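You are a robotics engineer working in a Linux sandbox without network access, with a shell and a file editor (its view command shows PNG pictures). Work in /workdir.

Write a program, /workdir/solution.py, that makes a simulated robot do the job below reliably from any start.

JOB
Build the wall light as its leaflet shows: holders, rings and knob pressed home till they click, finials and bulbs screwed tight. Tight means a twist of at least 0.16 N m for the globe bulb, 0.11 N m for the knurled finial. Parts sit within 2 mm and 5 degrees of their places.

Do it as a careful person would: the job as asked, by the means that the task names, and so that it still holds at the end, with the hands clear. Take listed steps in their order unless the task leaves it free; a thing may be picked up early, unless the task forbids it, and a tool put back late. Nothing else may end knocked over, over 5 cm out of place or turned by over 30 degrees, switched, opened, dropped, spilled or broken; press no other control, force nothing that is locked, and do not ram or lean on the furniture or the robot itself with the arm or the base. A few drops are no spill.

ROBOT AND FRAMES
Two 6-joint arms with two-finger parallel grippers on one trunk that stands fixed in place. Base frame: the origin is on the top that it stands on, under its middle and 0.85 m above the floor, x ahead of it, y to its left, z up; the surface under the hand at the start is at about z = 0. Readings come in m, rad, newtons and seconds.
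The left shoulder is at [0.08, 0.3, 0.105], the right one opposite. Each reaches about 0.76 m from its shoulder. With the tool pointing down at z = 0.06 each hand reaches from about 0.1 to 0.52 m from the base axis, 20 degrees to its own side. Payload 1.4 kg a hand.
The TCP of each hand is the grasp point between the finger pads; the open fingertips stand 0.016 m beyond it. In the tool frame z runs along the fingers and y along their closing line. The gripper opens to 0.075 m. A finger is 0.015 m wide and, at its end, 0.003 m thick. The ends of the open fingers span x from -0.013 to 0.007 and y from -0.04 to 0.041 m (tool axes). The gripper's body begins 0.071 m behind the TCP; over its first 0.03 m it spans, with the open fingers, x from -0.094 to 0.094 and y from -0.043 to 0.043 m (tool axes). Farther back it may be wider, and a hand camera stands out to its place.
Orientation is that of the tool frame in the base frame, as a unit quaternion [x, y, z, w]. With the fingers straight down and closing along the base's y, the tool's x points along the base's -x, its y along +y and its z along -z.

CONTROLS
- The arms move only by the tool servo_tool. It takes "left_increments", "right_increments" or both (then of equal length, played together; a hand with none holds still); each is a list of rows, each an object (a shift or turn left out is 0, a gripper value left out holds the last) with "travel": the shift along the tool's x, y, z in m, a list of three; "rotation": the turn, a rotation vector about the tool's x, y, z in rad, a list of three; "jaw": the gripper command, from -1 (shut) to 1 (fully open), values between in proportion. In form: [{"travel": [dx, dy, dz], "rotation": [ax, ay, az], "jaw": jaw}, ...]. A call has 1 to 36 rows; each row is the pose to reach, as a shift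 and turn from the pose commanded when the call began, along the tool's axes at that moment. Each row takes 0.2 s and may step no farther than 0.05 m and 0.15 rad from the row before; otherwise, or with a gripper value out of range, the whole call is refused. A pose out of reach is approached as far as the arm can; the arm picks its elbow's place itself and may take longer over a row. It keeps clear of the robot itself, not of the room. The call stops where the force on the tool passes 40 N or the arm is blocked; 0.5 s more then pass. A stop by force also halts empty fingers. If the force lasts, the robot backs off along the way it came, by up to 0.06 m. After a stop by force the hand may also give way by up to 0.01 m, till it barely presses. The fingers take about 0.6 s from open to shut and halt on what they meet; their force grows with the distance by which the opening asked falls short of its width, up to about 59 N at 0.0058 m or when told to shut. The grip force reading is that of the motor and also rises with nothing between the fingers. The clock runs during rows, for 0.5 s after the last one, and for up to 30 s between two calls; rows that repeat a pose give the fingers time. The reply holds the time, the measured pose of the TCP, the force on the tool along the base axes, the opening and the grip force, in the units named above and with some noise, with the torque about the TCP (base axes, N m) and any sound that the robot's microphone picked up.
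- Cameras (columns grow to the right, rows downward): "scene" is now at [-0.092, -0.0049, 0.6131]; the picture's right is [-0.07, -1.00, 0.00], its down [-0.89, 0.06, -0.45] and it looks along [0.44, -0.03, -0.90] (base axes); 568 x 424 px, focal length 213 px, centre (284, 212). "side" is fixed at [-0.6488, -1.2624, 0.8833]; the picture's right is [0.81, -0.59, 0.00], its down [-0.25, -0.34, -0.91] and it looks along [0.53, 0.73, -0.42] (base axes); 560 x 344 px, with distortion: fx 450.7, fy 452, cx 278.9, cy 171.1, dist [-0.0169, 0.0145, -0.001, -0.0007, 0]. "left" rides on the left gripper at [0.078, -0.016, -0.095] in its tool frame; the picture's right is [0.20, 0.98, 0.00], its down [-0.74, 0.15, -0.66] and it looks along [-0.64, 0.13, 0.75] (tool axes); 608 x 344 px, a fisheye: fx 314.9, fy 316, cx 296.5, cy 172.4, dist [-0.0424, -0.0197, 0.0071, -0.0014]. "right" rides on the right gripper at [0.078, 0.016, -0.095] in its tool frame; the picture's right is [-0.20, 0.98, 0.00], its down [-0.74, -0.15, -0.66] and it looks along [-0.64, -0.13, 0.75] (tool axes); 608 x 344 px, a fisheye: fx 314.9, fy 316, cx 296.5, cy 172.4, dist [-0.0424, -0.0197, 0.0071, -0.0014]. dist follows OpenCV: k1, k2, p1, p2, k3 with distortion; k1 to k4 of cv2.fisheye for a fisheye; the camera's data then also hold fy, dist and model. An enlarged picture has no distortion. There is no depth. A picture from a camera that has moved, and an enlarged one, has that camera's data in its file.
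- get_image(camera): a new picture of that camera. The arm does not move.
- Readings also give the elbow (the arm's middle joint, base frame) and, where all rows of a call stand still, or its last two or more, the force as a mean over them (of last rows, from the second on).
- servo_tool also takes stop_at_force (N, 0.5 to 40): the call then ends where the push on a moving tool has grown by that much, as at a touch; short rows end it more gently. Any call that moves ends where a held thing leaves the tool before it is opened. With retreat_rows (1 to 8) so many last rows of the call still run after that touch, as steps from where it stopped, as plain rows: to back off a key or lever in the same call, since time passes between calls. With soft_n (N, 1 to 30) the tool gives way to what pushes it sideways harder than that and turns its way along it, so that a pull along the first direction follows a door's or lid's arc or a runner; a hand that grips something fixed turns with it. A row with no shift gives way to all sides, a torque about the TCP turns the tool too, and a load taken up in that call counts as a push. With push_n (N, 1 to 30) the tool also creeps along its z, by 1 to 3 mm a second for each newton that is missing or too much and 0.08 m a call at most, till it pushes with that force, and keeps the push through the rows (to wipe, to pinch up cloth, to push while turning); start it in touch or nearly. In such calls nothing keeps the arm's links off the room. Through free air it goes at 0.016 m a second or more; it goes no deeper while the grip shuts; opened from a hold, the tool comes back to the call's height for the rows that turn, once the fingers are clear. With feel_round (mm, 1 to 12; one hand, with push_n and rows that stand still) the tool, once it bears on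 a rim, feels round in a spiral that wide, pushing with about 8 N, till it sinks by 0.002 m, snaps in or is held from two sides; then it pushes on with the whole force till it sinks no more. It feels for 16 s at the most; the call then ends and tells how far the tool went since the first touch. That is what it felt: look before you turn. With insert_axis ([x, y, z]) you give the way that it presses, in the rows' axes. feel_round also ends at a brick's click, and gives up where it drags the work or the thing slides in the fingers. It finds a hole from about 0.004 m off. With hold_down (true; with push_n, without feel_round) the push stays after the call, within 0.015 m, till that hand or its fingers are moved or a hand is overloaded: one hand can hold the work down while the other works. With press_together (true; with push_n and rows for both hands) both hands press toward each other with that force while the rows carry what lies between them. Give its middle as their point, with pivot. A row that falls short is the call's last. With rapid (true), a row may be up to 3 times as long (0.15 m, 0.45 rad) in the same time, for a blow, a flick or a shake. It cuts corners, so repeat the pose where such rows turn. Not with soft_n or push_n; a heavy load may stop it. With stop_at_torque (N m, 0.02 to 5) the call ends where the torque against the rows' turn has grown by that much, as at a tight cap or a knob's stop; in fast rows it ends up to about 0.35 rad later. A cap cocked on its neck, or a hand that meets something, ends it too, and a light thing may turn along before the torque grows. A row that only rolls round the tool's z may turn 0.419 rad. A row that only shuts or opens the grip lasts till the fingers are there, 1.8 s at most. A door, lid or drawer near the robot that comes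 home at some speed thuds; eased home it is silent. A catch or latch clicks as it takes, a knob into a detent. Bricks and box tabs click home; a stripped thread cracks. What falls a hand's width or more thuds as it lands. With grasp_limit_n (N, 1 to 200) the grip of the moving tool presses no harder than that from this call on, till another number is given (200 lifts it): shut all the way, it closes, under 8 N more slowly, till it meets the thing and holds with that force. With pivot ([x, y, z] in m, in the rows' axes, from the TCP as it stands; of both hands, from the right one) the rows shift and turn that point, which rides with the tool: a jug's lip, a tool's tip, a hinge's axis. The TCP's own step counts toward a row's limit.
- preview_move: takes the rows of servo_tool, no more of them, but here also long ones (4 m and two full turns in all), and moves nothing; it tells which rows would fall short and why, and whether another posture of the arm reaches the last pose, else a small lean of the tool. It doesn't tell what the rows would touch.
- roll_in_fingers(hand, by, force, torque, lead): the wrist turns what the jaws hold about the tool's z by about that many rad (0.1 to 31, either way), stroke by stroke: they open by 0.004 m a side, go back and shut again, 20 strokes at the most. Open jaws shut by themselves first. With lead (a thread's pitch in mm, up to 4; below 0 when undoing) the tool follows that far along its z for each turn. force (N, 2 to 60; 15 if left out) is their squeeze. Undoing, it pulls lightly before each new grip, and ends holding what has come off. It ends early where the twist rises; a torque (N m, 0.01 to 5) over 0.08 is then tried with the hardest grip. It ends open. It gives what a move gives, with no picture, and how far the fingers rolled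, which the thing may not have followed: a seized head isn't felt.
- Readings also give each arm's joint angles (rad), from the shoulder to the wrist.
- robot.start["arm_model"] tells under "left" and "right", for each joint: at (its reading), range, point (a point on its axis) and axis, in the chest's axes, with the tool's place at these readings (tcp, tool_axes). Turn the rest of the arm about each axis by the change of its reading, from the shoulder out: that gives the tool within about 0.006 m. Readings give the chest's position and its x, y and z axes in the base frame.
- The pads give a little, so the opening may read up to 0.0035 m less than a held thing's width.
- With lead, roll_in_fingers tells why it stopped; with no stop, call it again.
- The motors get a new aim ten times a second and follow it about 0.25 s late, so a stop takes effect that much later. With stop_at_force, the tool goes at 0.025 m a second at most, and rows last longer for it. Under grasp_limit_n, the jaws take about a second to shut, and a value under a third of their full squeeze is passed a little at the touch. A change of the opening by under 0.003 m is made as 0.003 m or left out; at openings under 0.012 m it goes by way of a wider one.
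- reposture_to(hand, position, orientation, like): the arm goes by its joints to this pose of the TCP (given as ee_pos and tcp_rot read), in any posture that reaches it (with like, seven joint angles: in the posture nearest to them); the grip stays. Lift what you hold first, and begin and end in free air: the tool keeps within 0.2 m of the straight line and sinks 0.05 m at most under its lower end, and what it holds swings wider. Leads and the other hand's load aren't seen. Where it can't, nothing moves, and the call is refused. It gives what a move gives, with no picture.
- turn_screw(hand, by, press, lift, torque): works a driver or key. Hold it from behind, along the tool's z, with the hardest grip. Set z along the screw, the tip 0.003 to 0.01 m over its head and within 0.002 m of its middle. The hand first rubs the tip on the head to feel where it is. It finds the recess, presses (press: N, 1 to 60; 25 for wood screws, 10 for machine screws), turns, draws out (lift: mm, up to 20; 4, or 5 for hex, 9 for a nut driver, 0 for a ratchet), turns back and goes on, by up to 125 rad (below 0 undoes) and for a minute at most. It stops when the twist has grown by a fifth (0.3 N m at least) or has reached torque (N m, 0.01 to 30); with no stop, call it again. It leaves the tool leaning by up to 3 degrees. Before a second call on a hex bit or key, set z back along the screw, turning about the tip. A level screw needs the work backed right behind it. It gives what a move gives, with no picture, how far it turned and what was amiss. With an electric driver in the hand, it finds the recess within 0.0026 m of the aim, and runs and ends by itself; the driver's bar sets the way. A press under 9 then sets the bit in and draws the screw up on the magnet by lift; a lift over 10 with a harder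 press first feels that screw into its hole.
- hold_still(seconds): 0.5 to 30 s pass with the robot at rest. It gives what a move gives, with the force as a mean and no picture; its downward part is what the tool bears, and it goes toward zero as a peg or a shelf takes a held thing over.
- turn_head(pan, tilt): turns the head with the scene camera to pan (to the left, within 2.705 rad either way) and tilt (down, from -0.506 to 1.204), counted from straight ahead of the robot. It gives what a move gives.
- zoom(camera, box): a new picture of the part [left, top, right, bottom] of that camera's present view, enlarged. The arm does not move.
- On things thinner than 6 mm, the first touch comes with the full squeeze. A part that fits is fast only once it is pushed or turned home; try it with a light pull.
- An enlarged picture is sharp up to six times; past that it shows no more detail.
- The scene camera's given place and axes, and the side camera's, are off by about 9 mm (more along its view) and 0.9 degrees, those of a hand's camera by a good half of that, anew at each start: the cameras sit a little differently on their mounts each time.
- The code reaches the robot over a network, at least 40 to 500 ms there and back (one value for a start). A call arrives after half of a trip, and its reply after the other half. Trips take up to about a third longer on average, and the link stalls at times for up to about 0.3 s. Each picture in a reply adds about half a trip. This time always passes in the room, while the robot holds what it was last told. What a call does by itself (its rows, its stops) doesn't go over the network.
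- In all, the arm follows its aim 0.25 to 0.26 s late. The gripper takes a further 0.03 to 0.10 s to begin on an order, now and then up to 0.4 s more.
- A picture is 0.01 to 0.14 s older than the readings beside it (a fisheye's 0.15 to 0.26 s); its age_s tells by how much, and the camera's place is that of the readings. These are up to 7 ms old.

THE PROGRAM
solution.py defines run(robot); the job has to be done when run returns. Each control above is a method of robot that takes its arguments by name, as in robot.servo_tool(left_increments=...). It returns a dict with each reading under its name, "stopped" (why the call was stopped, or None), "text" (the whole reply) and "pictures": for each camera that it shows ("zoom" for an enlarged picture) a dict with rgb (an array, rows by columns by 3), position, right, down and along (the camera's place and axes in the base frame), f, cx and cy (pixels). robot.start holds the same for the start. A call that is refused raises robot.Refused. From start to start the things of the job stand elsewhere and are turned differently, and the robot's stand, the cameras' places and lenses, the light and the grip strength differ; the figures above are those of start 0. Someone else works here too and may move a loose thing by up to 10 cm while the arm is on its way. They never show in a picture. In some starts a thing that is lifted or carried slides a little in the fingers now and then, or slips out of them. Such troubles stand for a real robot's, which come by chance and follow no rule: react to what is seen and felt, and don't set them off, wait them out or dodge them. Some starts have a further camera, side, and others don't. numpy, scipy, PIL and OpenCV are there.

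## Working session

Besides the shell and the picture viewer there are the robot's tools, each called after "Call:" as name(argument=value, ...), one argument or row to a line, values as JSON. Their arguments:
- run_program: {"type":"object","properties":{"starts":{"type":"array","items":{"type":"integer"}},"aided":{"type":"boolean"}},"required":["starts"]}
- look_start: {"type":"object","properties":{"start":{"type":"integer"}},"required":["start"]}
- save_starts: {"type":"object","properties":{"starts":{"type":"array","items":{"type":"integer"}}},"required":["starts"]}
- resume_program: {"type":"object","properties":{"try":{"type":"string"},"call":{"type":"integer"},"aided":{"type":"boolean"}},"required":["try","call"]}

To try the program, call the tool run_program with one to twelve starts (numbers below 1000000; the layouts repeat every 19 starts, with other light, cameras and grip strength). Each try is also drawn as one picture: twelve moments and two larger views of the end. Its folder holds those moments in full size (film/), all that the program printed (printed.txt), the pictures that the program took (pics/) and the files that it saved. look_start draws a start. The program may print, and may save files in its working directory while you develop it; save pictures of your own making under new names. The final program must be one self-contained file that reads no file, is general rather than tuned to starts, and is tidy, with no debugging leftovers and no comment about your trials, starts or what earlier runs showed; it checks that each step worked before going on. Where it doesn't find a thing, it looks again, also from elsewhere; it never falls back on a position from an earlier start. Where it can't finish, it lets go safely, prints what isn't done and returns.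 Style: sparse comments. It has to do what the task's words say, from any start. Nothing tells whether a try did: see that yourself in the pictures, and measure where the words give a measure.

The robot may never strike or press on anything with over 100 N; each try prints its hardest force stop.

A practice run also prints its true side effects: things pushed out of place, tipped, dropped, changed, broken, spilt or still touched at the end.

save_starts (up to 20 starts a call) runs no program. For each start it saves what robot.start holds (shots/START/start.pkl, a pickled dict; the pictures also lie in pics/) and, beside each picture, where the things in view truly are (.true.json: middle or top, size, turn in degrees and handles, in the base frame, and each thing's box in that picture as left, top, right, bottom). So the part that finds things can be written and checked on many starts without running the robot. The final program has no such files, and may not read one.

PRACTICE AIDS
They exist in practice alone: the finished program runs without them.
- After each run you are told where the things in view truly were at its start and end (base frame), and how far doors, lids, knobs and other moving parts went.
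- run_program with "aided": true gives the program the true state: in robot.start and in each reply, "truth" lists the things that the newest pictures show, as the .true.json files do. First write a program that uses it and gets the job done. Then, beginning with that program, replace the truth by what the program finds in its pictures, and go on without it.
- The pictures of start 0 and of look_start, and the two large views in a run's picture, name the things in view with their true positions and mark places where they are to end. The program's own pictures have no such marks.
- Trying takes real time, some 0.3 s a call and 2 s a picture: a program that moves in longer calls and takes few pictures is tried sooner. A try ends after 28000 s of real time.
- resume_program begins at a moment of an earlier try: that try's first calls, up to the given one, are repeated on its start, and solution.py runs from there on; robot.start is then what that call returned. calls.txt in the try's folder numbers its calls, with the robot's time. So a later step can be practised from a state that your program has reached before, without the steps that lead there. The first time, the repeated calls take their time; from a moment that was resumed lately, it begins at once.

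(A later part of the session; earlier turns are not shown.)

```bash
cd /workdir && cat src/i_job.py
```

```text
# ---------------------------------------------------------------- assembly

# a part's places on the board, the heights of its foot there and as it enters, and the lean in degrees to spare
Step = collections.namedtuple('Step', 'kind places height entry fixing lean')
Step.rise = property(lambda step: step.entry - step.height + 0.014)
STEPS = [Step(HOLDER, SEATS, 0.0222, SEAT_TOP, 'press', 18), Step(PLATE, SEATS[1:2], 0.028, 0.0598, None, 24),
         Step(FINIAL, STUDS, PLATE_TOP, STUD_TOP, 'screw', 12), Step(ROSETTE, SEATS, PLATE_TOP, HOLDER_TOP, None, 24),
         Step(SHADE, SEATS, 0.056, HOLDER_TOP, None, 24), Step(RING, SEATS, 0.059, HOLDER_TOP, 'press', 24),
         Step(BULB, SEATS, 0.055, HOLDER_TOP, 'screw', 42), Step(KNOB, [SHAFT], 0.0225, SHAFT_TOP, 'press', 18)]
Thread = collections.namedtuple('Thread', 'pitch turns torque squeeze')
THREADS = {FINIAL: Thread(0.001, 6, 0.11, 60), BULB: Thread(0.003, 3, 0.16, 30)}
PROBES = [(0, 0)] + [(r * math.cos(a), r * math.sin(a)) for r, n in ((0.001, 5), (0.002, 9)) for a in np.arange(n) * 2 * math.pi / n]
TURN = 2 * math.pi
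# how far a part has sunk once it is surely over its rim
CHAMFER, SINKS = 0.0017, {RING: 0.006, BULB: 0.0045, KNOB: 0.0075}


def swung(T, about, angle):
    return pose(p=about[:3, 3]) @ spin(angle) @ pose(p=-about[:3, 3]) @ T


class Job(Handler):
    """Fits the parts to the board."""

    def sight_board(self, arm, at, least=0.36, cover=None):
        """The fit of the board round one of its points, or of the holders through the held plate's holes.
        Its level is where that point lies for this arm."""
        bench, plate = self.bench, arm.held and arm.held.kind is PLATE
        middle = apply(arm.tool, 0.02 * EX) if plate else apply(bench.board, (*at, 0.04))
        view = self.view_from_hand(arm, middle, 0.1 if plate else 0.085)
        if arm.held:
            cover = [(SHEET if plate else arm.held.kind.outside, inv(arm.eye) @ arm.hold)]
        elif cover:
            cover = [(cover.kind.outside, inv(view.T) @ cover.T)]
        for doubt in (1, 8) if least > 0.3 else (1,):
            spread = np.diag(vec(0.001 * doubt, 0.001 * doubt, 0.0005, 0.002, 0.002, 0.008 * doubt))
            fit = find(view, MOUTHS if plate else bench.assembly(), bench.board, spread, cover, 1000 * doubt)
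            log('board', fit and round(fit.quality, 2), fit and fit.count, fit and untwist(inv(bench.board) @ fit.T) * 1e3)
            if fit and fit.quality > least:
                board = levelled(fit.T)
                fit.level = pose(p=apply(fit.T, (*at, 0.05)) - apply(board, (*at, 0.05))) @ board
                bench.move_board(levelled(fit.level))
                return fit
        return None

    def aim(self, arm, at):
        """Sights the board; where the held part hides it, first from one side."""
        fit, home, tool = self.sight_board(arm, at), arm.q, arm.tool
        for side in (0.07, -0.07) * (fit is None):
            q = arm.solve(shift(z=0.015) @ tool @ shift(y=side))
            fit = q is not None and self.travel(arm, q, rest=2) and self.sight_board(arm, at)
            if fit and self.travel(arm, home, rest=2):
                return (self.sight_board(arm, at, 0.1) or fit).level
        return fit.level if fit else None

    def foot(self, arm, target):
        """Where the held part's foot is, from target."""
        return apply(arm.tool, arm.hold[:3, 3]) - target[:3, 3]

    def hover(self, arm, T):
        """Brings the held part to T; False where it is lost or the arm can't get there."""
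        if arm.glide(self.tool_for(arm, T), pace=0.006) and not arm.empty:
            arm.refused.append(arm.q)
            return False
        arm.settle(self.tool_for(arm, T), 0.0005, arm.hold[:3, 3], tries=3)
        return self.holding(arm)

    def line_up(self, arm, step, at, board):
        """Measures the plate and the holders once more, from just over them."""
        near = self.hover(arm, board @ shift(*at, step.entry + 0.004))
        fit = near and self.sight_held(arm) and self.sight_board(arm, at)
        return fit.level if fit else board

    def enter(self, arm, step, target, size):
        """Feels the held part in over its rim, at places up to size aside; gives the place where it went in, or None."""
        entry, push = step.entry - step.height, 4 if step.fixing == 'press' else 0
        inside = entry - SINKS.get(step.kind, CHAMFER)
        for x, y in (p for p in PROBES if norm(p) < size):
            at = lambda z: shift(x, y, entry + z) @ target
            if not self.hover(arm, at(0.003)):
                break
            before = self.foot(arm, target)
            arm.glide(self.tool_for(arm, at(-0.007)), pace=0.004, free=False, rest=2, forces=[-push * EZ])
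            off = self.foot(arm, target)
            log('probe', before * 1e3, off * 1e3, round(entry * 1e3, 1), arm.force)
            found, height = shift(*off[:2] / 2 * (step.kind is not HOLDER)) @ target, off[2]
            if inside < height < entry - CHAMFER and not arm.empty:
                height = self.wiggle(arm, found, (entry - 0.007, inside - 0.006), 0.0015, 2)
            if not self.holding(arm):
                break
            if height < inside or (push and arm.clicked):
                return found
        if arm.held:
            arm.glide(self.tool_for(arm, at(0.014)))
        return None

    def press(self, arm, step, target):
        """Presses the held part home, harder and harder till it clicks."""
        arm.grip(60)
        for force in (6, 12, 18, 24, 29, 33, 37, 41, 45):
            if arm.clicked or arm.empty or (force > 33 and arm.force[2] > 29):
                break
            if arm.glide(self.tool_for(arm, target), forces=[-force * EZ], free=False, rest=2) == 'out of reach':
                arm.refused.append(arm.q)
                break
            log('press', force, self.foot(arm, target) * 1e3, arm.force, arm.opening)
        arm.glide(arm.tool, free=False)
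        return arm.clicked

    def wiggle(self, arm, target, heights, size, turns):
        """Moves the held part between two heights in small circles; the plate swivels as well."""
        poses, first = [], self.rng.uniform(0, 5 * TURN)
        for share in np.linspace(0, 1, 8 * turns + 1)[1:]:
            radius, angle = size * math.sin(math.pi * share) ** 0.5, first + share * turns * TURN
            aside = shift(*radius * heading(angle)[:2], np.interp(share, (0, 1), heights))
            poses.append(self.tool_for(arm, aside @ target @ spin(12 * radius * math.sin(1.6 * angle))))
        arm.glide(*poses, pace=0.002, turn=0.012, free=False)
        log('wiggle', np.array(heights) * 1e3, self.foot(arm, target) * 1e3, arm.force)
        return self.foot(arm, target)[2]

    def rattle(self, arm, target, heights, force):
        """Moves the plate down the holders, pushing it to all sides in turn, so that its skirt finds the box."""
        poses, first = [self.tool_for(arm, shift(z=z) @ target) for z in np.linspace(*heights, 19)], self.rng.uniform(0, TURN)
        arm.glide(*poses, forces=[force * heading(first + 2.4 * k) for k in range(18)], pace=0.005, free=False)
        log('wiggle', np.array(heights) * 1e3, self.foot(arm, target) * 1e3, arm.force)
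        return self.foot(arm, target)[2]

    def draw_off(self, arm, step, target):
        self.wiggle(arm, target, (self.foot(arm, target)[2], step.entry - step.height + 0.002), 0.001, 2)
        arm.glide(self.tool_for(arm, shift(z=step.rise) @ target))

    def lower(self, arm, step, target, size):
        """Wiggles the held part down till it rests; where it sticks, it is drawn off again. Gives its place, or None."""
        entry, plate = step.entry - step.height, step.kind is PLATE
        if not self.hover(arm, shift(z=entry + 0.003) @ target):
            return None
        log('hover', untwist(inv(nearest_like(step.kind, arm.tool @ arm.hold, target)) @ arm.tool @ arm.hold) * 1e3)
        steps = [BOX_TOP - step.height + 0.003] if plate else np.linspace(entry - 0.005, -0.003, round(entry / 0.009) + 1)[1:-1]
        levels = [entry + 0.001, entry - 0.005, *steps, -0.003]
        for k, (high, low) in enumerate(zip(levels, levels[1:])):
            for factor in (1, 1.5, 0.7, 1.2):
                if plate and low < 0:
                    height = self.rattle(arm, target, (high, low), 3.8 * max(1, factor))
                else:
                    height = self.wiggle(arm, target, (high, low), (0.001 if k else size) * factor, 2 if k else 4)
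                if not self.holding(arm):
                    return None
                if height < low + (0.0065 if k else 0.003):
                    break
                high = height + 0.0015
            else:
                self.draw_off(arm, step, target)
                return None
        arm.glide(arm.tool, free=False)
        return target

    def sweep(self, arm, tool, target, gap):
        """How far the hand can turn from tool round the upright through target: forward (clockwise) and back."""
        space, ends = self.bench.space(arm, [arm.held]), []
        for step in (-0.1, 0.1):
            angle, last = 0.0, arm.solve(tool, 0.0)
            while last is not None:
                q, top = (arm.solve(shift(z=z) @ swung(tool, target, angle + step), 0.05) for z in (-0.003, 0.009))
                if q is None or top is None or abs(q - last).max() > 0.35 or space.hand_gap(arm, q, gap) < self.least:
                    break
                angle, last = angle + step, q
            ends.append(angle)
        return ends

    def swing(self, arm, tool, target, angles, heights, **options):
        """Turns the hand between two angles, the part between two heights; gives the stop and the angle reached."""
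        shares = np.linspace(0, 1, 2 + int(abs(angles[1] - angles[0]) / 0.2))[1:]
        stopped = arm.glide(*(swung(shift(z=np.interp(s, (0, 1), heights)) @ tool, target, np.interp(s, (0, 1), angles))
                              for s in shares), free=arm.gap > 0, **options)
        middle = sum(angles) / 2
        return stopped, middle + wrap(rotvec(arm.tool[:3, :3] @ tool[:3, :3].T)[2] - middle)

    def screw(self, arm, step, target):
        """Turns the held part in, stroke by stroke; True where it came tight after its thread's turns."""
        thing, thread, tool = arm.held, THREADS[step.kind], self.tool_for(arm, target)
        height = lambda more=0.0: thread.pitch * max(0, thread.turns - (thing.turned + more) / TURN)
        gap, angle, snug, fresh, done = step.kind.width + 0.01, 0.0, False, thing.turned == 0, False
        low, high = self.sweep(arm, tool, target, gap)
        log('sweep', low, high)
        arm.glide(shift(z=height() - 0.003) @ tool, free=False, pace=0.004)
        while thing.turned < (thread.turns + 2) * TURN and high - low > 0.25:
            if angle - low < min(0.4, (high - low) / 2):
                arm.open(gap)
                stopped, angle = self.swing(arm, tool, target, (angle, high), [height()] * 2, turn=0.28, rapid=True)
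                high = angle - 0.1 if stopped else high
                if abs(self.foot(arm, target)[2] - height()) > 0.003:
                    arm.settle(swung(shift(z=height()) @ tool, target, angle), 0.002, tries=2)
            arm.grip(thread.squeeze if snug or thing.turned > 1.5 * TURN else step.kind.squeeze)
            if arm.empty:
                return False
            end = max(low, angle - 0.35) if snug else low
            stopped, reached = self.swing(arm, tool, target, (angle, end), (height() - 0.002, height(angle - end) - 0.002),
                                          turn=0.02 if snug else 0.14, stop_at_torque=thread.torque * (1.7 if snug else 1.4))
            thing.turned, angle = thing.turned + max(angle - reached, 0.05), reached
            log('stroke', round(thing.turned / RAD), snug, (stopped or '')[:50], (self.foot(arm, target) - height() * EZ) * 1e3, arm.torque, arm.opening)
            tight = 'torque' in (stopped or '') or arm.torque[2] > thread.torque + 0.09
            done, snug, low = tight and snug, tight, angle + 0.1 if stopped and not tight else low
            if done or (fresh and high - low < 0.7 and thing.turned > 1):
                break
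        arm.open(gap)
        self.swing(arm, tool, target, (angle, 0.0), [height()] * 2)
        return done and thing.turned > 0.8 * thread.turns * TURN

    def insert(self, arm, step, at):
        """Sets the held part into its place; gives that place as the arm sees it, or None."""
        place, arm.held.turned = shift(*at, step.height), 0.0
        for size in (0.0012, 0.0021, 0.0015):
            if not self.carry(arm, self.bench.board @ place, step.rise):
                break
            board = self.aim(arm, at)
            if step.kind is PLATE and board is not None:
                board, size = self.line_up(arm, step, at, board), size - 0.0005
            if not self.holding(arm):
                break
            if board is None:
                self.park(arm)
                self.bench.track_board()
                continue
            arm.clicked = False
            target = (self.enter if step.fixing else self.lower)(arm, step, board @ place, size)
            if target is not None or not arm.held:
                return target
        if arm.held:
            self.set_down(arm, self.resorts(arm))
        return None

    def sight_place(self, step, at, arm, thing):
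        """A part's pose in the frame of its place; None where it is not seen there."""
        board = self.sight_board(arm, at, cover=thing)
        if board is None:
            return None
        place, reach = shift(*at, step.height), step.entry - step.height
        board.view.cov, (side, tilt) = np.zeros((6, 6)), (3e-4, 0.03) if step.kind is HOLDER else (5e-4, 0.01)
        fit = find(board.view, step.kind.outside, board.T @ shift(z=min(reach, 0.01) / 2) @ place,
                   np.diag((side, side, 0.004, tilt, tilt, 1e-4)), [(self.bench.assembly(), board.C)], 1000)
        off = inv(board.T @ place) @ fit.T if fit and fit.quality > 0.35 else None
        log('place', fit and round(fit.quality, 2), fit and fit.count, off is not None and (untwist(off) * 1e3, apply(off, step.kind.height * EZ)[:2] * 1e3))
        if off is None or not -0.005 < off[2, 3] < reach:
            return None
        thing.T, thing.askew = self.bench.board @ shift(z=off[2, 3]) @ place, False
        return off

    def straighten(self, arm, step, at):
        """Sets the held holder upright in its seat, where it stays as it is left."""
        for _ in range(4):
            off, place = self.sight_place(step, at, arm, arm.held), self.bench.board @ shift(*at, step.height)
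            top = EZ if off is None else apply(off, HOLDER.height * EZ)
            if not 0.0006 < norm(top[:2]) < 0.005:
                break
            arm.glide(place @ pose(between(unit(top), EZ)) @ inv(place) @ arm.tool, free=False, rest=2)
            log('straighten', arm.force, arm.torque)

    def seen_seated(self, step, at, arm, thing):
        """Looks for a part in its place, if need be from a second viewpoint; one that is not there counts as fallen."""
        sight = lambda: self.sight_place(step, at, arm, thing) is not None
        home = arm.q
        if sight() or (self.stand_over(arm, thing.centre, 0.2) and sight() and self.travel(arm, home)):
            return True
        self.lose(thing, fell=True)
        return False

    def seated(self, step, at):
        """A loose part that has got into its place, if there is one."""
        p = apply(self.bench.board, (*at, 0))
        return next((t for t in self.bench.loose(step.kind) if t.upright and norm((t.T[:3, 3] - p)[:2]) < 0.005
                     and step.height - 0.005 < t.T[2, 3] < step.entry), None)

    def retake(self, thing, step, at):
        """Takes a seated part where it sits; one that is not to be fixed is drawn off and set in anew."""
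        plan = self.handiest(thing, thing.T, 0.01 if step.fixing else step.rise)
        log('retake', plan.arm.name, thing.centre * 1e3)
        arm, plan.arm.clicked = plan.arm, False
        if not self.take(plan, functools.partial(self.seen_seated, step, at)):
            return arm, None
        target = pose(self.bench.board[:3, :3], (*thing.T[:2, 3], step.height))
        if step.fixing:
            return arm, target
        self.draw_off(arm, step, target)
        return arm, self.insert(arm, step, at) if self.holding(arm) else None

    def fit(self, step, at):
        """Fits one part; after a mishap it takes the part anew, where it sits or wherever it has got to."""
        bench, place, tries, felt = self.bench, shift(*at, step.height), 0, False
        self.start_afresh()
        refusals = lambda: sum(len(arm.refused) for arm in self.arms)
        while tries < 20:
            things, before = self.locate(step.kind, apply(bench.board, (*at, 0))), refusals()
            seated = self.seated(step, at)
            if seated:
                arm, target = self.retake(seated, step, at)
            else:
                arm, felt = self.advance(things, bench.board @ place, step.rise, step.lean), False
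                target = arm and self.insert(arm, step, at)
            if target is not None:
                thing = arm.held
                felt = not step.fixing or getattr(self, step.fixing)(arm, step, target) or felt
                if felt and step.kind is HOLDER:
                    self.straighten(arm, step, at)
                self.release(arm, step.rise)
                play = 0.0035 if felt else 0.0016 if seated and step.fixing == 'press' else 0
                if self.seen_seated(step, at, arm, thing) and abs(thing.T[2, 3] - step.height) < play:
                    thing.place, thing.T = place, bench.board @ place
                    log('DONE', step.kind.name, at, felt)
                    return
                log('FAILED', step.kind.name, at, felt)
            tries += 3 if target is not None else 0.3 if refusals() > before else 1
        raise Trouble(f'the {step.kind.name} will not go home')

    def build(self):
        self.survey()
        for step in STEPS:
            for at in step.places:
                self.fit(step, at)

    def finish(self):
        """Sets down what is held, clears the hands and names what is not fitted."""
        for arm in self.arms:
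            with contextlib.suppress(Trouble, self.robot.Refused):
                if self.holding(arm):
                    self.set_down(arm, self.resorts(arm))
                self.park(arm)
        fitted = [t.kind for t in self.bench.things if t.fitted]
        return [f'{s.kind.count - fitted.count(s.kind)} x {s.kind.name}' for s in STEPS if fitted.count(s.kind) < s.kind.count]
```

```bash
cd /workdir && cat t_plan.py; cat t_ck.py; cat dev_tail.py; cat ex/full.py; ls runs/043_start84 | grep -v view | head -30
```

```text
exec(open('/workdir/t_ck.py').read())
def load(L):
    job=ck(f'37:{57+L}' if 0<L<13 else f'42:{57+L if L else 76}','survey')
    st=pickle.load(open(f'shots/{L}/start.pkl','rb'))
    for a in job.arms:
        a.adopt(a.x); a.refused=[]; a.body=Space([rod(0*EZ,vec(*st['pictures']['scene']['position']),.03),drum(np.eye(4),.06,0,.04),*(s for k in (1,-1) for s in mount_solids(shift(*a.chain.base[:2]*(1,k))))])
    for t in job.bench.things: t.askew=False
    return job
def simulate(job,verbose=True,kinds=None):
    b=job.bench; out=[]
    for k in (PLATE,*ROUND_KINDS):
        r=sorted(b.loose(k),key=lambda t:-t.score)
        if k is KNOB: r[0].T=KNOB.resting(r[0].centre[:2],b.floor(r[0].centre[:2]))
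        for t in r[k.count:]: b.things.remove(t)
        if len([t for t in r if t.likely])<k.count: out.append('MISSING '+k.name)
    for step in STEPS:
        for at in step.places:
            place=shift(*at,step.height); target=b.board@place; rise=step.entry-step.height+.014; s=''
            for n in range(6):
                things=b.loose(step.kind)
                if not things: break
                t0=time.time()
                try: p=job.choose(things,target,rise,step.lean) if kinds is None or step.kind.name in kinds else 0
                except Trouble as e: p=None; s+=str(e)
                if not p:
                    if p is None: out.append('NOPLAN %s %s %s'%(step.kind.name,s,[(t.centre*1e3).round().astype(int).tolist() for t in things]))
                    things[0].place=place; break
                s+=' %s%d:%.1f%s%s'%(p.arm.name[0],round(math.atan2(p.clasp[0,2],-p.clasp[2,2])/RAD),p.cost,'' if job.least>0 else '(%d)'%(job.least*1e3),'[%ds]'%(time.time()-t0) if time.time()-t0>8 else '')
                if p.target is target: p.thing.place=place; break
                p.thing.T=p.target; p.thing.score=max(p.thing.score,.8)
            else: out.append('LOOP '+step.kind.name+s); things[0].place=place
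            b.move_board(b.board)
            if s and p and (n>1 or '(' in s or '[' in s or p.cost>2 or 'r' in s and n): out.append(step.kind.name[:3]+s)
    return out
if __name__=='__main__' and sys.argv[0].endswith('t_plan.py'):
    for L in map(int,sys.argv[1].split(',')):
        t0=time.time(); o=simulate(load(L),kinds=sys.argv[2].split(',') if len(sys.argv)>2 else None); print('L%d %ds'%(L,time.time()-t0),' | '.join(o),flush=True)
exec(open('/workdir/dv.py').read())
_src=open('/workdir/dev_tail.py').read()
import types
class _Robot: pass
_KINDS = {k.name: k for k in (PLATE, *ROUND_KINDS)}
_CLASSES = {c.__name__: c for c in list(globals().values()) if isinstance(c, type) and c.__module__ == Arm.__module__}
exec(_src[_src.index('def _unpack'):_src.index('def checkpoint')])
def ck(run,name):
    return _unpack(pickle.load(open(rundir(run)+f'/ck_{name}.pkl','rb'))[1],None,{})


# ---- development harness (not part of the final program)
import pickle, time, os, traceback, sys
np.set_printoptions(precision=2, suppress=True, linewidth=220)
_LOG = open('log.txt', 'w')
class _State: calls = 0; t = 0.0; views = 0; truth = None; cpu = time.process_time()
def log(*a): print('%4d %6.1f %5.1f' % (_State.calls, _State.t, time.process_time() - _State.cpu), *a, file=_LOG, flush=True)
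_PLAIN = ('time_s', 'left_', 'right_', 'chest ', 'head pan', 'left joints allow', 'right joints allow')
class _Robot:
    def __init__(s, robot): s._r = robot; s.start = robot.start; s.Refused = robot.Refused
    def __getattr__(s, name):
        f = getattr(s._r, name)
        def call(**k):
            _State.calls += 1
            r = f(**k)
            _State.t = r.get('time_s', _State.t); _State.last = r
            if r.get('truth'): _State.truth = r['truth']
            extra = [l[:300] for l in r.get('text', '').splitlines() if 'stops so far' not in l and 'every row is in' not in l and name not in ('zoom', 'get_image') and not l.startswith(_PLAIN)]
            if r.get('stopped') or extra: log('   *', name, r.get('stopped'), extra)
            return r
        return call
def _record(cls):
    plain = cls.look
    def look(self, *a, **k):
        v = plain(self, *a, **k); v.cam = getattr(self, 'name', 'scene'); v.n = _State.views; v.call = _State.calls
        v.truth = _State.last.get('truth'); v.opening = getattr(self, 'opening', None); v.eye = getattr(self, 'eye', None)
        _State.views += 1; _flush(); _PENDING.append(v)
        return v
    cls.look = look
_PENDING = []
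def _flush():
    while _PENDING:
        v = _PENDING.pop(); d = {k: x for k, x in vars(v).items() if k != 'layers'}
        d['rgb'] = cv2.imencode('.png', v.rgb)[1]; d['blocked'] = cv2.imencode('.png', v.blocked)[1]
        pickle.dump(d, open('view%03d.pkl' % v.n, 'wb'))
_record(Arm); _record(Bench)
_KINDS = {k.name: k for k in (PLATE, *ROUND_KINDS)}
_CLASSES = {c.__name__: c for c in list(globals().values()) if isinstance(c, type) and c.__module__ == Arm.__module__}
def _pack(o, memo):
    if id(o) in memo: return memo[id(o)]
    if isinstance(o, Kind): return ('#kind', o.name)
    if isinstance(o, _Robot): return ('#robot',)
    if isinstance(o, (View, Fit)) or type(o).__name__ == 'generator': return None
    if type(o).__name__ in _CLASSES:
        d = memo[id(o)] = {'#class': type(o).__name__}
        d.update({k: _pack(v, memo) for k, v in vars(o).items() if k != 'stances'}); return d
    if isinstance(o, (list, tuple)): return type(o)(_pack(v, memo) for v in o)
    if isinstance(o, dict): return {k: _pack(v, memo) for k, v in o.items() if k not in ('rgb', 'truth')}
    return o
def _unpack(o, robot, memo):
    if id(o) in memo: return memo[id(o)]
    if isinstance(o, tuple) and o and isinstance(o[0], str) and o[0][0] == '#': return robot if o[0] == '#robot' else _KINDS[o[1]]
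    if isinstance(o, dict) and '#class' in o:
        name = o['#class']; cls = _CLASSES.get('Job', _CLASSES[name]) if name in ('Surveyor', 'Handler', 'Job') else _CLASSES[name]
        x = memo[id(o)] = object.__new__(cls)
        vars(x).update({k: _unpack(v, robot, memo) for k, v in o.items() if k != '#class'}); return x
    if isinstance(o, (list, tuple)): return type(o)(_unpack(v, robot, memo) for v in o)
    if isinstance(o, dict): return {k: _unpack(v, robot, memo) for k, v in o.items()}
    return o
def checkpoint(job, name):
    _flush(); pickle.dump((_State.calls, _pack(job, {})), open('ck_%s.pkl' % name, 'wb')); log('== checkpoint', name, 'call', _State.calls)
def restore(robot, path):
    _State.calls, data = pickle.load(open(path, 'rb')); job = _unpack(data, robot, {}); _State.last = robot.start
    _State.views = 500; job.__class__ = Job
    for a in job.arms: a.refused = getattr(a, 'refused', []); a.clicked = False; a.adopt(a.x)
    job.busy = getattr(job, 'busy', job.arms[0])
    for k, v in dict(least=0.001, lost=None, search=None, stances={}).items(): vars(job).setdefault(k, v)
    for t in job.bench.things:
        for k, v in dict(strikes=0, turned=0.0, askew=False).items(): vars(t).setdefault(k, v)
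    return job
def show_things(bench):
    for t in sorted(bench.things, key=lambda t: t.kind.name):
        log('   ', t.kind.name, (t.centre * 1e3).round(1), 'axis', t.T[:3, 2].round(2), 'score %.2f sharp %.0f' % (t.score, t.sharpness), 'fitted' * t.fitted)
def run(robot):
    cv2.setNumThreads(1)
    robot = _Robot(robot)
    try:
        develop(robot)
    except Exception:
        log(traceback.format_exc()); print(traceback.format_exc()[-600:])
    finally:
        _flush(); log('end')
def go_on(job):
    try:
        if not job.bench.surveyed:
            job.survey(); show_things(job.bench); checkpoint(job, 'survey')
        for step in STEPS:
            for k, at in enumerate(step.places):
                if not any(t.fitted and t.kind is step.kind and abs(t.place[0, 3] - at[0]) < 0.01 for t in job.bench.things):
                    job.fit(step, at); checkpoint(job, step.kind.name + str(k))
    except Trouble as e:
        log('TROUBLE', e); print(e); show_things(job.bench)
    left = job.finish(); print('left:', left); log('left:', left)
    job.bench.look(job.bench.board[:3, 3] + (0, 0, 0.05), 0.15)
def develop(robot):
    go_on(Job(robot))
calls.txt
ck_holder0.pkl
ck_holder1.pkl
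ck_survey.pkl
film
film.png
log.txt
pics
printed.txt
solution.py
```

```bash
cd /workdir && cat src/g_survey.py src/f_bench.py
```

```text
# ------------------------------------------------------------------ survey

class Surveyor:
    """Gets the arms about, learns their errors and finds the parts."""

    def __init__(self, robot):
        self.robot = robot
        self.arms = [Arm(robot, name) for name in ('left', 'right')]
        self.bench = Bench(robot, self.arms)
        self.rng, self.busy = np.random.default_rng(0), self.arms[0]

    def travel(self, arm, goal, margin=0.02, gap=None, rest=1, then=()):
        """Takes the arm round what is in its way; False where there is no way, or none onward to the postures then."""
        space, opening = self.bench.space(arm, [arm.held]), max(arm.opening, gap or 0)
        for least in (margin, margin / 2, 0.003):
            path = route(arm, space, goal, opening, arm.load(), least)
            if path:
                close = any(guard_gap(arm, arm.chain.frames(q), opening) < Space.FAR for q in (goal, *then))
                return (not close or arm.allows([*path, *then])) and not arm.follow(path, rest=rest, gap=gap)
        return False

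    def park(self, arm):
        goal = tucked(-1.6 if arm.name == 'left' else -1.3)
        if abs(arm.q - goal).max() > 0.1 and not self.travel(arm, goal, 0.03):
            raise Trouble(f'the {arm.name} arm finds no way to its rest')

    def make_room(self, arm):
        """Gives this arm its turn; the stops of the other one may have changed its commanded pose."""
        if arm is not self.busy:
            self.park(self.busy)
            self.busy = arm
            arm.relax()

    def stand_over(self, arm, point, distance, axis=None):
        """Goes where the hand's camera sees point over the fingers: steeply, or aslant along an axis."""
        found = []
        for lean in np.arange(-20, 41, 10) * RAD:
            for yaw in np.arange(24) * math.pi / 12:
                for far in (distance, 1.3 * distance):
                    T = tool_pose(point, yaw, lean) @ pose(p=-arm.eye[:3, 3] - far * vec(-0.37, 0, 0.93))
                    q = arm.solve(T, 0.06)
                    if q is not None:
                        slant = 0 if axis is None else 3 * max(0, 0.5 - abs(T[:3, :3] @ vec(-0.37, 0, 0.93) @ axis))
                        found.append((abs(lean + 0.15) + 2 * far / distance + 0.25 * abs(q - arm.q).max() + slant, q))
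        space = self.bench.space(arm)
        clear = (q for _, q in sorted(found, key=lambda f: f[0]) if space.hand_gap(arm, q, 0.075) > 0.02)
        return any(self.travel(arm, q, gap=0.075, rest=2) for q in itertools.islice(clear, 3))

    def view_from_hand(self, arm, point, radius):
        view = arm.look(point, radius)
        self.bench.mask(view, arm)
        return view

    def calibrate(self, arm, sights=11):
        """Looks at the board from the postures that tell most about the arm's errors; False where too few looks served."""
        bench, rng = self.bench, self.rng
        self.make_room(arm)
        arm.forget()
        space, centre = bench.space(arm), apply(bench.board, mm(0, 5, 20))
        postures = []
        for _ in range(20000):
            steep, bearing = rng.uniform(0.1, 0.95), rng.uniform(0, 2 * math.pi)
            sight = heading(bearing) * math.sin(steep) - EZ * math.cos(steep)
            aim = unit((rng.uniform(-0.45, -0.25), rng.uniform(-0.3, 0.3), 1))
            R = rot(sight * rng.uniform(0, 2 * math.pi)) @ between(aim, sight)
            q = arm.solve(pose(R, centre - sight * rng.uniform(0.24, 0.4) - R @ arm.eye[:3, 3]), 0.08)
            if q is not None and space.hand_gap(arm, q, 0.075) > 0.035:
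                postures.append((q, adjoint(inv(bench.board)) @ arm.sensitivity(q)[1] / vec(6, 6, 8, 40, 25, 20)[:, None] * 1e4))
                if len(postures) == 200:
                    break
        good, colours = 0, []
        for _ in range(2 * sights):
            if good == sights or not postures:
                break
            worth = [np.linalg.slogdet(np.eye(6) + A @ arm.cov @ A.T)[1] - 0.25 * abs(q - arm.q).max() for q, A in postures]
            if not self.travel(arm, postures.pop(int(np.argmax(worth)))[0], 0.03, gap=0.075, rest=2):
                continue
            view = self.view_from_hand(arm, centre, 0.15)
            fit = find(view, BOARD, bench.board, 1e-4 * np.eye(6), tries=12000 if good < 3 else 2000)
            log('sight', arm.name, fit and round(fit.quality, 2), fit and untwist(inv(bench.board) @ fit.T) * 1e3)
            if fit and fit.quality > 0.45:
                arm.learn(fit, bench.board)
                colours.append(view.wood_colour())
                good += 1
                if good in (3, 6, 9):
                    self.view_fingers(arm, (0.075, 0.04, 0.015)[good // 3 - 1])
        colours = [c for c in colours if c is not None]
        arm.wood = np.median(colours, 0) if colours else bench.wood
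        log('model', arm.name, arm.x * 1e3, arm.wood)
        self.park(arm)
        return good >= 5

    def view_fingers(self, arm, gap):
        if abs(gap - arm.opening) > 0.003:
            arm.play([arm.command] * 4, gap)
        view = arm.look(apply(arm.tool, mm(0, 0, -5)), 0.03 + gap / 2)
        view.blocked[:], view.cov = 0, np.zeros((6, 6))
        fit = find(view, finger_shape(arm.opening), view.T @ inv(arm.eye), np.linalg.cholesky(arm.cov[18:, 18:]) * 1.5)
        log('fingers', fit and round(fit.quality, 2), fit and untwist(arm.eye @ fit.C) * 1e3)
        if fit and fit.quality > 0.5:
            arm.learn(fit)

    def survey(self):
        bench = self.bench
        for arm in self.arms:
            self.park(arm)
        for _ in range(3):
            if bench.find_board() and all(map(self.calibrate, self.arms[::-1])) and (bench.track_board() or 1) < 0.004:
                break
        else:
            raise Trouble('the backboard is not to be seen')
        log('board', bench.board[:3, 3], bench.fix, [T[:2] for T, _, _ in bench.trays])
        self.overlook((PLATE, *ROUND_KINDS))
        high = bench.ends[1]
        for x, y in ((0.12, high - 0.05), (0.14, high - 0.22), (0.33, high - 0.08), (0.33, high - 0.2)):
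            self.scan(vec(x, y, 0.01), (PLATE, *ROUND_KINDS) if x > 0.2 else ROUND_KINDS, widely=False)
        for point in self.grid(vec(0.2, high - 0.13, 0)):
            if bench.missing(0.65):
                self.scan(point, bench.missing(0.65))
        bench.keep_best(spare=0)
        bench.surveyed = True

    def overlook(self, kinds):
        """Looks the bench over with the head."""
        self.park(self.busy)
        low, high = self.bench.ends
        for x, y in itertools.product((0.33, 0.11), np.linspace(high - 0.11, low + 0.11, 4)):
            self.bench.take_in(self.bench.look(vec(x, y, 0), 0.125), [k for k in kinds if k is not PLATE or x > 0.2])

    def scan(self, point, kinds, fallen=None, widely=True):
        """Looks round a point with the nearer hand."""
        arm = min(self.arms, key=lambda arm: norm(arm.foot[:2, 3] - point[:2]))
        self.make_room(arm)
        if self.stand_over(arm, point, 0.26):
            view = self.view_from_hand(arm, point, 0.13)
            self.bench.take_in(view, kinds, widely)
            if fallen and fallen.kind in self.bench.missing(0.7):
                self.bench.take_in_fallen(view, fallen)

    def grid(self, near):
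        low, high = self.bench.ends
        points = [vec(x, y, 0.01) for x in (0.07, 0.22, 0.37) for y in np.linspace(low + 0.03, high - 0.03, 7)]
        return sorted(points, key=lambda p: norm(p - near))

    def searches(self, kind, near, fallen):
        """Looks for a part ever farther from near; pauses before each look."""
        near, board = vec(*near[:2], 0.02), [apply(self.bench.board, (*at, 0.03)) for at in SEATS]
        yield
        self.scan(near, [kind], fallen)
        yield
        self.overlook([kind])
        for k, point in enumerate(sorted(board, key=lambda p: norm(p - near)) * bool(fallen) + self.grid(near)):
            yield
            self.scan(point, [kind], fallen if k < 8 else None)


# ------------------------------------------------------------------- bench

def levelled(T, z=0.0):
    return shift(T[0, 3], T[1, 3], z) @ spin(math.atan2(T[1, 0], T[0, 0]))


def within(T, half, xy):
    return (abs((np.asarray(xy) - T[:2, 3]) @ T[:2, :2]) < half).all(-1)


class Thing:
    """A part; place is its pose on the board once it is fitted."""

    def __init__(self, fit):
        self.kind, self.place, self.sure, self.strikes, self.turned = fit.kind, None, False, 0, 0.0
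        self.seen(fit)

    def seen(self, fit):
        self.T, self.score, self.askew, self.sharpness = fit.T, fit.score, fit.askew, fit.view.f / norm(fit.C[:3, 3])
        self.sure = self.sure or fit.sure

    @property
    def fitted(self):
        return self.place is not None

    @property
    def likely(self):
        return self.score > 0.5 and self.strikes < 4

    @property
    def centre(self):
        return self.kind.centre(self.T)

    @property
    def upright(self):
        return self.T[2, 2] > 0.9

    def solids(self):
        if self.kind is PLATE:
            return [slab(self.T, mm(-120, -28, 0), mm(120, 28, 16), 2)]
        if self.kind is BULB:
            return [drum(self.T, 0.01, 0, 0.03), solid(self.T @ shift(z=0.05), (0, 0, 0), 0, 0.024)]
        return [drum(self.T, *d, wall=0.003 if self.kind is SHADE else 2.0) for d in self.kind.drums]


class Bench:
    """What is known of the bench: the board, the trays and the parts, in the frame that the board anchors."""

    def __init__(self, robot, arms):
        self.robot, self.arms = robot, arms
        self.lens = robot.start['pictures']['scene']
        self.fix, self.wood, self.cov = np.eye(4), WOOD, np.zeros((6, 6))
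        self.board, self.trays, self.things, self.surveyed = None, [], [], False

    def look(self, point=None, radius=0.0):
        """A picture from the head, enlarged round point."""
        if point is None:
            view = View(self.robot.get_image(camera='scene')['pictures']['scene'])
        else:
            d = apply(inv(self.fix @ camera_pose(self.lens)), point)
            centre = np.clip(self.lens['f'] * d[:2] / d[2] + (self.lens['cx'], self.lens['cy']), 30, (538, 394))
            size = np.minimum(self.lens['f'] * radius / d[2] * vec(1.34, 1), np.minimum(centre, vec(568, 424) - centre))
            box = [int(round(v)) for v in np.r_[centre - size, centre + size]]
            view = View(self.robot.zoom(camera='scene', box=box)['pictures']['zoom'])
        view.T, view.cov, view.wood = self.fix @ view.told, self.cov, self.wood
        self.mask(view)
        return view

    def mask(self, view, own=None):
        """Blocks out the robot."""
        view.block([0 * EZ], 0.066)
        for arm in self.arms:
            shoulder, elbow, wrist, centre, T = arm.chain.frames(arm.q + arm.x[:6])
            links, T = apply(arm.mount, [arm.chain.base - 0.08 * EZ, shoulder, elbow, wrist, centre]), arm.mount @ T
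            view.block(apply(arm.foot, mm(*[(x, s * y, z) for x in (-38, 38) for s in (-1, 1) for y, z in ((116, 0), (45, 80))])))
            for k, radius in enumerate((0.045, 0.038, 0.05, 0.045)[:2 if arm is own else 4]):
                view.block(links[k:k + 2], radius + 0.004)
            if arm is not own:
                view.block(apply(T, np.r_[HAND[:, :3], mm((0, 45, 10), (0, -45, 10))]), 0.028)

    def find_board(self):
        """Finds the board from the head, and corrects that camera's pose by it."""
        wide = self.look()
        colour = wide.wood_colour()
        self.wood = wide.wood = self.wood if colour is None else colour
        seen, fits = [], []
        for T in board_guesses(wide):
            if all(norm(T[:3, 3] - p) > 0.06 for p in seen):
                seen.append(T[:3, 3])
                view = self.look(T[:3, 3], 0.17)
                spread = np.diag((0.012, 0.012, 0.008, 0.02, 0.02, 0.06))
                fits += filter(None, [find(view, BOARD, G, spread, tries=8000) for G in (T, T @ shift(y=0.026) @ spin(math.pi))])
                if any(f.quality > 0.6 for f in fits):
                    break
        fit = max(fits, key=lambda f: f.quality, default=None)
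        if not fit or fit.quality < 0.45:
            return False
        doubt = adjoint(fit.view.T) * vec(0.005, 0.005, 0.008, 0.008, 0.008, 0.008)
        prior, A = doubt @ doubt.T, adjoint(inv(fit.T))[2:5]
        noise = 4 * np.linalg.inv(fit.info + np.eye(6))[2:5, 2:5] + np.diag(vec(1, 4, 2) ** 2) * 1e-6
        gain = prior @ A.T @ np.linalg.inv(A @ prior @ A.T + noise)
        step = twist(-gain @ untwist(inv(levelled(fit.T)) @ fit.T)[2:5])
        self.fix, self.board = step @ self.fix, levelled(step @ fit.T)
        doubt = adjoint(self.board) * vec(0.001, 0.001, 0.0015, 0.004, 0.004, 0.002)
        self.cov = doubt @ doubt.T
        wide.T = self.fix @ wide.told
        self.find_trays(wide)
        return True

    def find_trays(self, wide):
        self.trays = []
        for side, (half, posts) in zip((1, -1), TRAYS):
            T = tray_guess(wide, half, lambda xy: side * (xy[..., 1] - self.board[1, 3]) > 0.1)
            fit = find(self.look(T[:3, 3], 0.16), tray_shape(half), T, np.diag((0.008, 0.008, 1e-4, 1e-4, 1e-4, 0.04)))
            self.trays.append((levelled(fit.T) if fit and fit.quality > 0.25 else T, half, posts))
        self.back = max(T[0, 3] + half[0] for T, half, _ in self.trays)
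        self.ends = self.trays[1][0][1, 3] - self.trays[1][1][1], self.trays[0][0][1, 3] + self.trays[0][1][1]

    def track_board(self):
        """Finds the board anew from the head; gives how far it has been moved, or None."""
        view, shape, steps = self.look(self.board[:3, 3], 0.24), self.assembly(), np.arange(-2, 3) * 0.045
        fit = find(view, shape, self.board, np.diag(vec(1, 1, 1, 2, 2, 4) * 1e-3))
        if not fit or fit.quality < 0.55:
            fits = [find(view, shape, shift(x, y) @ self.board, np.diag(vec(18, 18, 1, 2, 2, 150) * 1e-3), tries=8000)
                    for x in steps for y in steps]
            fit = max(filter(None, [fit, *fits]), key=lambda f: f.quality, default=None)
        log('track', fit and round(fit.quality, 2), fit and untwist(inv(self.board) @ fit.T) * 1e3)
        if not fit or fit.quality < 0.3:
            return None
        moved = norm(untwist(inv(self.board) @ levelled(fit.T)) * (1, 1, 0, 0, 0, 0.1))
        if moved > 0.004:
            self.move_board(levelled(fit.T))
        return moved

    @property
    def covered(self):
        return any(t.fitted and t.kind is PLATE for t in self.things)

    def floor(self, xy):
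        if within(self.board @ shift(*SEATS[1]), (0.116, 0.024), xy):
            return PLATE_TOP if self.covered else SEAT_TOP
        if self.on_board(xy):
            return SLAB_TOP
        return TRAY_FLOOR if any(within(T, half, xy) for T, half, _ in self.trays) else 0.0

    def on_board(self, xy):
        return within(self.board, (0.135, 0.05), xy)

    def open_ground(self, xy, more=0.0):
        """Where loose parts are likely to lie; more widens that toward the things beside the trays."""
        x, y, (low, high) = xy[..., 0], xy[..., 1], self.ends
        return ((x > -0.01 - more / 2) & (x < self.back + np.where(abs(y - self.board[1, 3]) < 0.17, 0.025, 0.005))
                & (y > low - more - np.where(x < 0.18, 0.06, 0.005)) & (y < high + more + np.where(x < 0.25, 0.06, 0.02))
                & ~self.on_board(xy) & ~sum(within(arm.foot, (0.045, 0.105), xy) for arm in self.arms).astype(bool))

    def outskirts(self, xy):
        return self.open_ground(xy, 0.1) & ~self.open_ground(xy)

    def move_board(self, T):
        self.board = T
        for thing in self.things:
            if thing.fitted:
                thing.T = T @ thing.place

    def assembly(self):
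        """The board's shape with what is fitted to it."""
        fitted = [t for t in self.things if t.fitted]
        shape = board_shape(self.covered)
        for thing in fitted:
            shaded = thing.kind is ROSETTE and any(t.kind is SHADE and t.place[0, 3] == thing.place[0, 3] for t in fitted)
            shape.add(thing.kind.outside, *thing.place[:3, 3], edges=not shaded)
        return shape

    def loose(self, kind=None):
        return [t for t in self.things if not t.fitted and kind in (None, t.kind)]

    def missing(self, least=0.5):
        known = [t.kind for t in self.things if t.fitted or (t.likely and t.score > least)]
        return [k for k in (PLATE, *ROUND_KINDS) if known.count(k) < k.count]

    def take_in(self, view, kinds, widely=False):
        """Adds the parts that a view shows on open ground; widely, also the plain ones among the other things."""
        found = []
        if PLATE in kinds:
            fits = [rest_fit(view, PLATE, shift(z=self.floor(T[:2, 3])) @ T, 0.008, 2000)
                    for T in plate_guesses(view, self.open_ground)]
            fits = [f for f in fits if f and f.score > 0.45 and not within(self.board, (0.13, 0.045), apply(f.T, PLATE.rim)[:, :2]).any()]
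            found += sorted(fits, key=lambda f: -f.score)[:1]
        for kind in (k for k in ROUND_KINDS if k in kinds):
            taken = [(t.kind, t.T) for t in self.things if t.fitted or (t.kind not in kinds and t.score > 0.55)]
            taken += [(f.kind, f.T) for f in found if f.score > 0.65 or f.kind is PLATE]
            found += spot(view, kind, self.floor, self.open_ground, taken)
            if widely:
                found += [f for f in spot(view, kind, self.floor, self.outskirts, taken, 5) if f.score > 0.63]
        self.enlist(found)

    def take_in_fallen(self, view, lost):
        """Adds what looks like a part that has fallen: it may lie askew, and on the board."""
        kind, among = lost.kind, [(self.assembly(), self.board)]
        view = view.without(*among[0])
        if kind is PLATE:
            found = [rest_fit(view, kind, levelled(lost.T, z), 0.02, 20000, among) for z in (0.01, 0.03, 0.05, 0.07)]
        else:
            taken = [(t.kind, t.T) for t in self.things if (t.kind.tint == kind.tint if t.fitted else t.likely)]
            allowed = lambda xy: self.open_ground(xy) | self.on_board(xy)
            found = spot(view, kind, self.floor, allowed, taken, 10, among)
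        log('fallen', *('%.2f %s %s;' % (f.score, (kind.centre(f.T) * 1e3).round(), f.T[:3, 2]) for f in found if f))
        self.enlist(f for f in found if f and f.score > 0.55)

    def enlist(self, fits):
        """Of two parts that claim one place, the better or closer seen stays."""
        news = sorted(map(Thing, fits), key=lambda t: t.score)
        holes = [apply(T, (x, y, 0)) for T, _, posts in self.trays for x, y, r, _ in posts if r > 0.01]
        holes += [apply(t.T, (x, 0, 0)) for t in self.loose() + news if t.kind is PLATE for x, _ in SEATS]
        false = lambda t: t.kind.tint == 'black' and any(norm((t.centre - p)[:2]) < 0.015 for p in holes)
        self.things = [t for t in self.things if t.fitted or not false(t)]
        for new in itertools.filterfalse(false, news):
            rivals = [t for t in self.loose() if self.clash(t, new)]
            if (all(new.score + 0.15 * math.log(new.sharpness / t.sharpness) > t.score for t in rivals)
                    and all(norm(t.centre - new.centre) > 0.012 for t in self.things if t.fitted and t.kind is new.kind)):
                self.things = [t for t in self.things if t not in rivals] + [new]
        self.keep_best(spare=1)

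    def keep_best(self, spare):
        for kind in (PLATE, *ROUND_KINDS):
            ranked = sorted((t for t in self.things if t.kind is kind), key=lambda t: -t.score * t.likely - t.fitted)
            self.things = [t for t in self.things if t not in ranked[kind.count + spare:]]

    @staticmethod
    def clash(a, b):
        if PLATE in (a.kind, b.kind):
            plate, other = (a, b) if a.kind is PLATE else (b, a)
            return bool(within(plate.T, (0.12, 0.028), other.centre[:2]))
        return norm((a.centre - b.centre)[:2]) < (1.3 if a.kind is b.kind is BULB else 0.8) * (
            a.kind.radius + b.kind.radius) / (1 + (a.kind is b.kind is BULB) / 2)

    def cluttered(self, x0, y0, x1, y1, height):
        """Solids for a zone where other things stand; a part that lies in it has some room round it."""
        boxes = [(x0, y0, x1, y1)]
        for x, y, _ in (t.centre for t in self.loose() if t.likely):
            if x0 - 0.01 < x < x1 + 0.01 and y0 - 0.01 < y < y1 + 0.01:
                left, right = max(x0, x - 0.04), min(x1, x + 0.04)
                boxes = [(x0, y0, left, y1), (right, y0, x1, y1), (left, y0, right, y - 0.04), (left, y + 0.04, right, y1)]
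        return [slab(np.eye(4), (a, b, 0), (c, d, height)) for a, b, c, d in boxes if a < c and b < d]

    def furniture(self):
        """What stands on the bench besides the parts. Appliances stand behind the trays, and other things beside them."""
        world = np.eye(4)
        solids = [rod(0 * EZ, vec(*self.lens['position']), 0.04), drum(world, 0.06, 0, 0.04),
                  slab(world, (0.64, -1, 0), (1, 1, 0.8)), *(s for arm in self.arms for s in mount_solids(arm.foot))]
        if self.board is None:
            return solids + [slab(world, (0.45, -1, 0), (1, 1, 0.2))]
        low, high = self.ends
        solids += [slab(world, (self.back + 0.025, -1, 0), (1, 1, 0.045)),
                   slab(world, (self.back + 0.025, -1, 0), (1, self.trays[0][0][1, 3] - 0.17, 0.1)),
                   slab(world, (self.back + 0.06, -1, 0), (1, 1, 0.1)),
                   slab(world, (self.back + 0.01, -1, 0), (1, low + 0.03, 0.25)),
                   slab(world, (self.back + 0.01, high + 0.03, 0), (1, 1, 0.25)),
                   *self.cluttered(0.2, -1, 1, low - 0.004, 0.025), *self.cluttered(0.2, high + 0.03, 1, 1, 0.03),
                   *self.cluttered(-1, high + 0.09, 1, 1, 0.04),
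                   slab(self.board, mm(-135, -50, 0), mm(135, 50, 20), 2),
                   solid(self.board @ shift(*SEATS[1], BOX_TOP / 2), (0.116, 0.024, BOX_TOP / 2), weight=2, wall=0.003),
                   drum(self.board @ shift(*SHAFT), 0.003, 0, SHAFT_TOP)]
        solids += [drum(self.board @ shift(*at), 0.016, 0, SEAT_TOP, 2) for at in SEATS]
        solids += [drum(self.board @ shift(*at), 0.003, 0, STUD_TOP) for at in STUDS]
        return solids + [drum(T @ shift(x, y), r, 0, TRAY_FLOOR + h, 2) for T, _, posts in self.trays for x, y, r, h in posts]

    def space(self, arm, without=(), others=True):
        """What this arm has to keep clear of; till the parts are known, that is all that is low."""
        solids = [slab(np.eye(4), (-1, -1, -0.1), (1, 1, 0.0 if self.surveyed else 0.085), 4 if self.surveyed else 1)]
        solids += [s for other in self.arms if others and other is not arm for s in arm_solids(other)]
        for T, (a, b), _ in self.trays:
            solids.append(slab(T, (-a, -b, 0), (a, b, TRAY_FLOOR), 4))
            solids += [slab(T @ spin(k * math.pi / 2), (w - 0.004, -d, 0), (w + 0.001, d, 0.012), 3)
                       for k, (w, d) in enumerate(((a, b), (b, a)) * 2)]
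        return Space(solids + self.furniture() + [s for t in self.things if t not in without for s in t.solids()])
```

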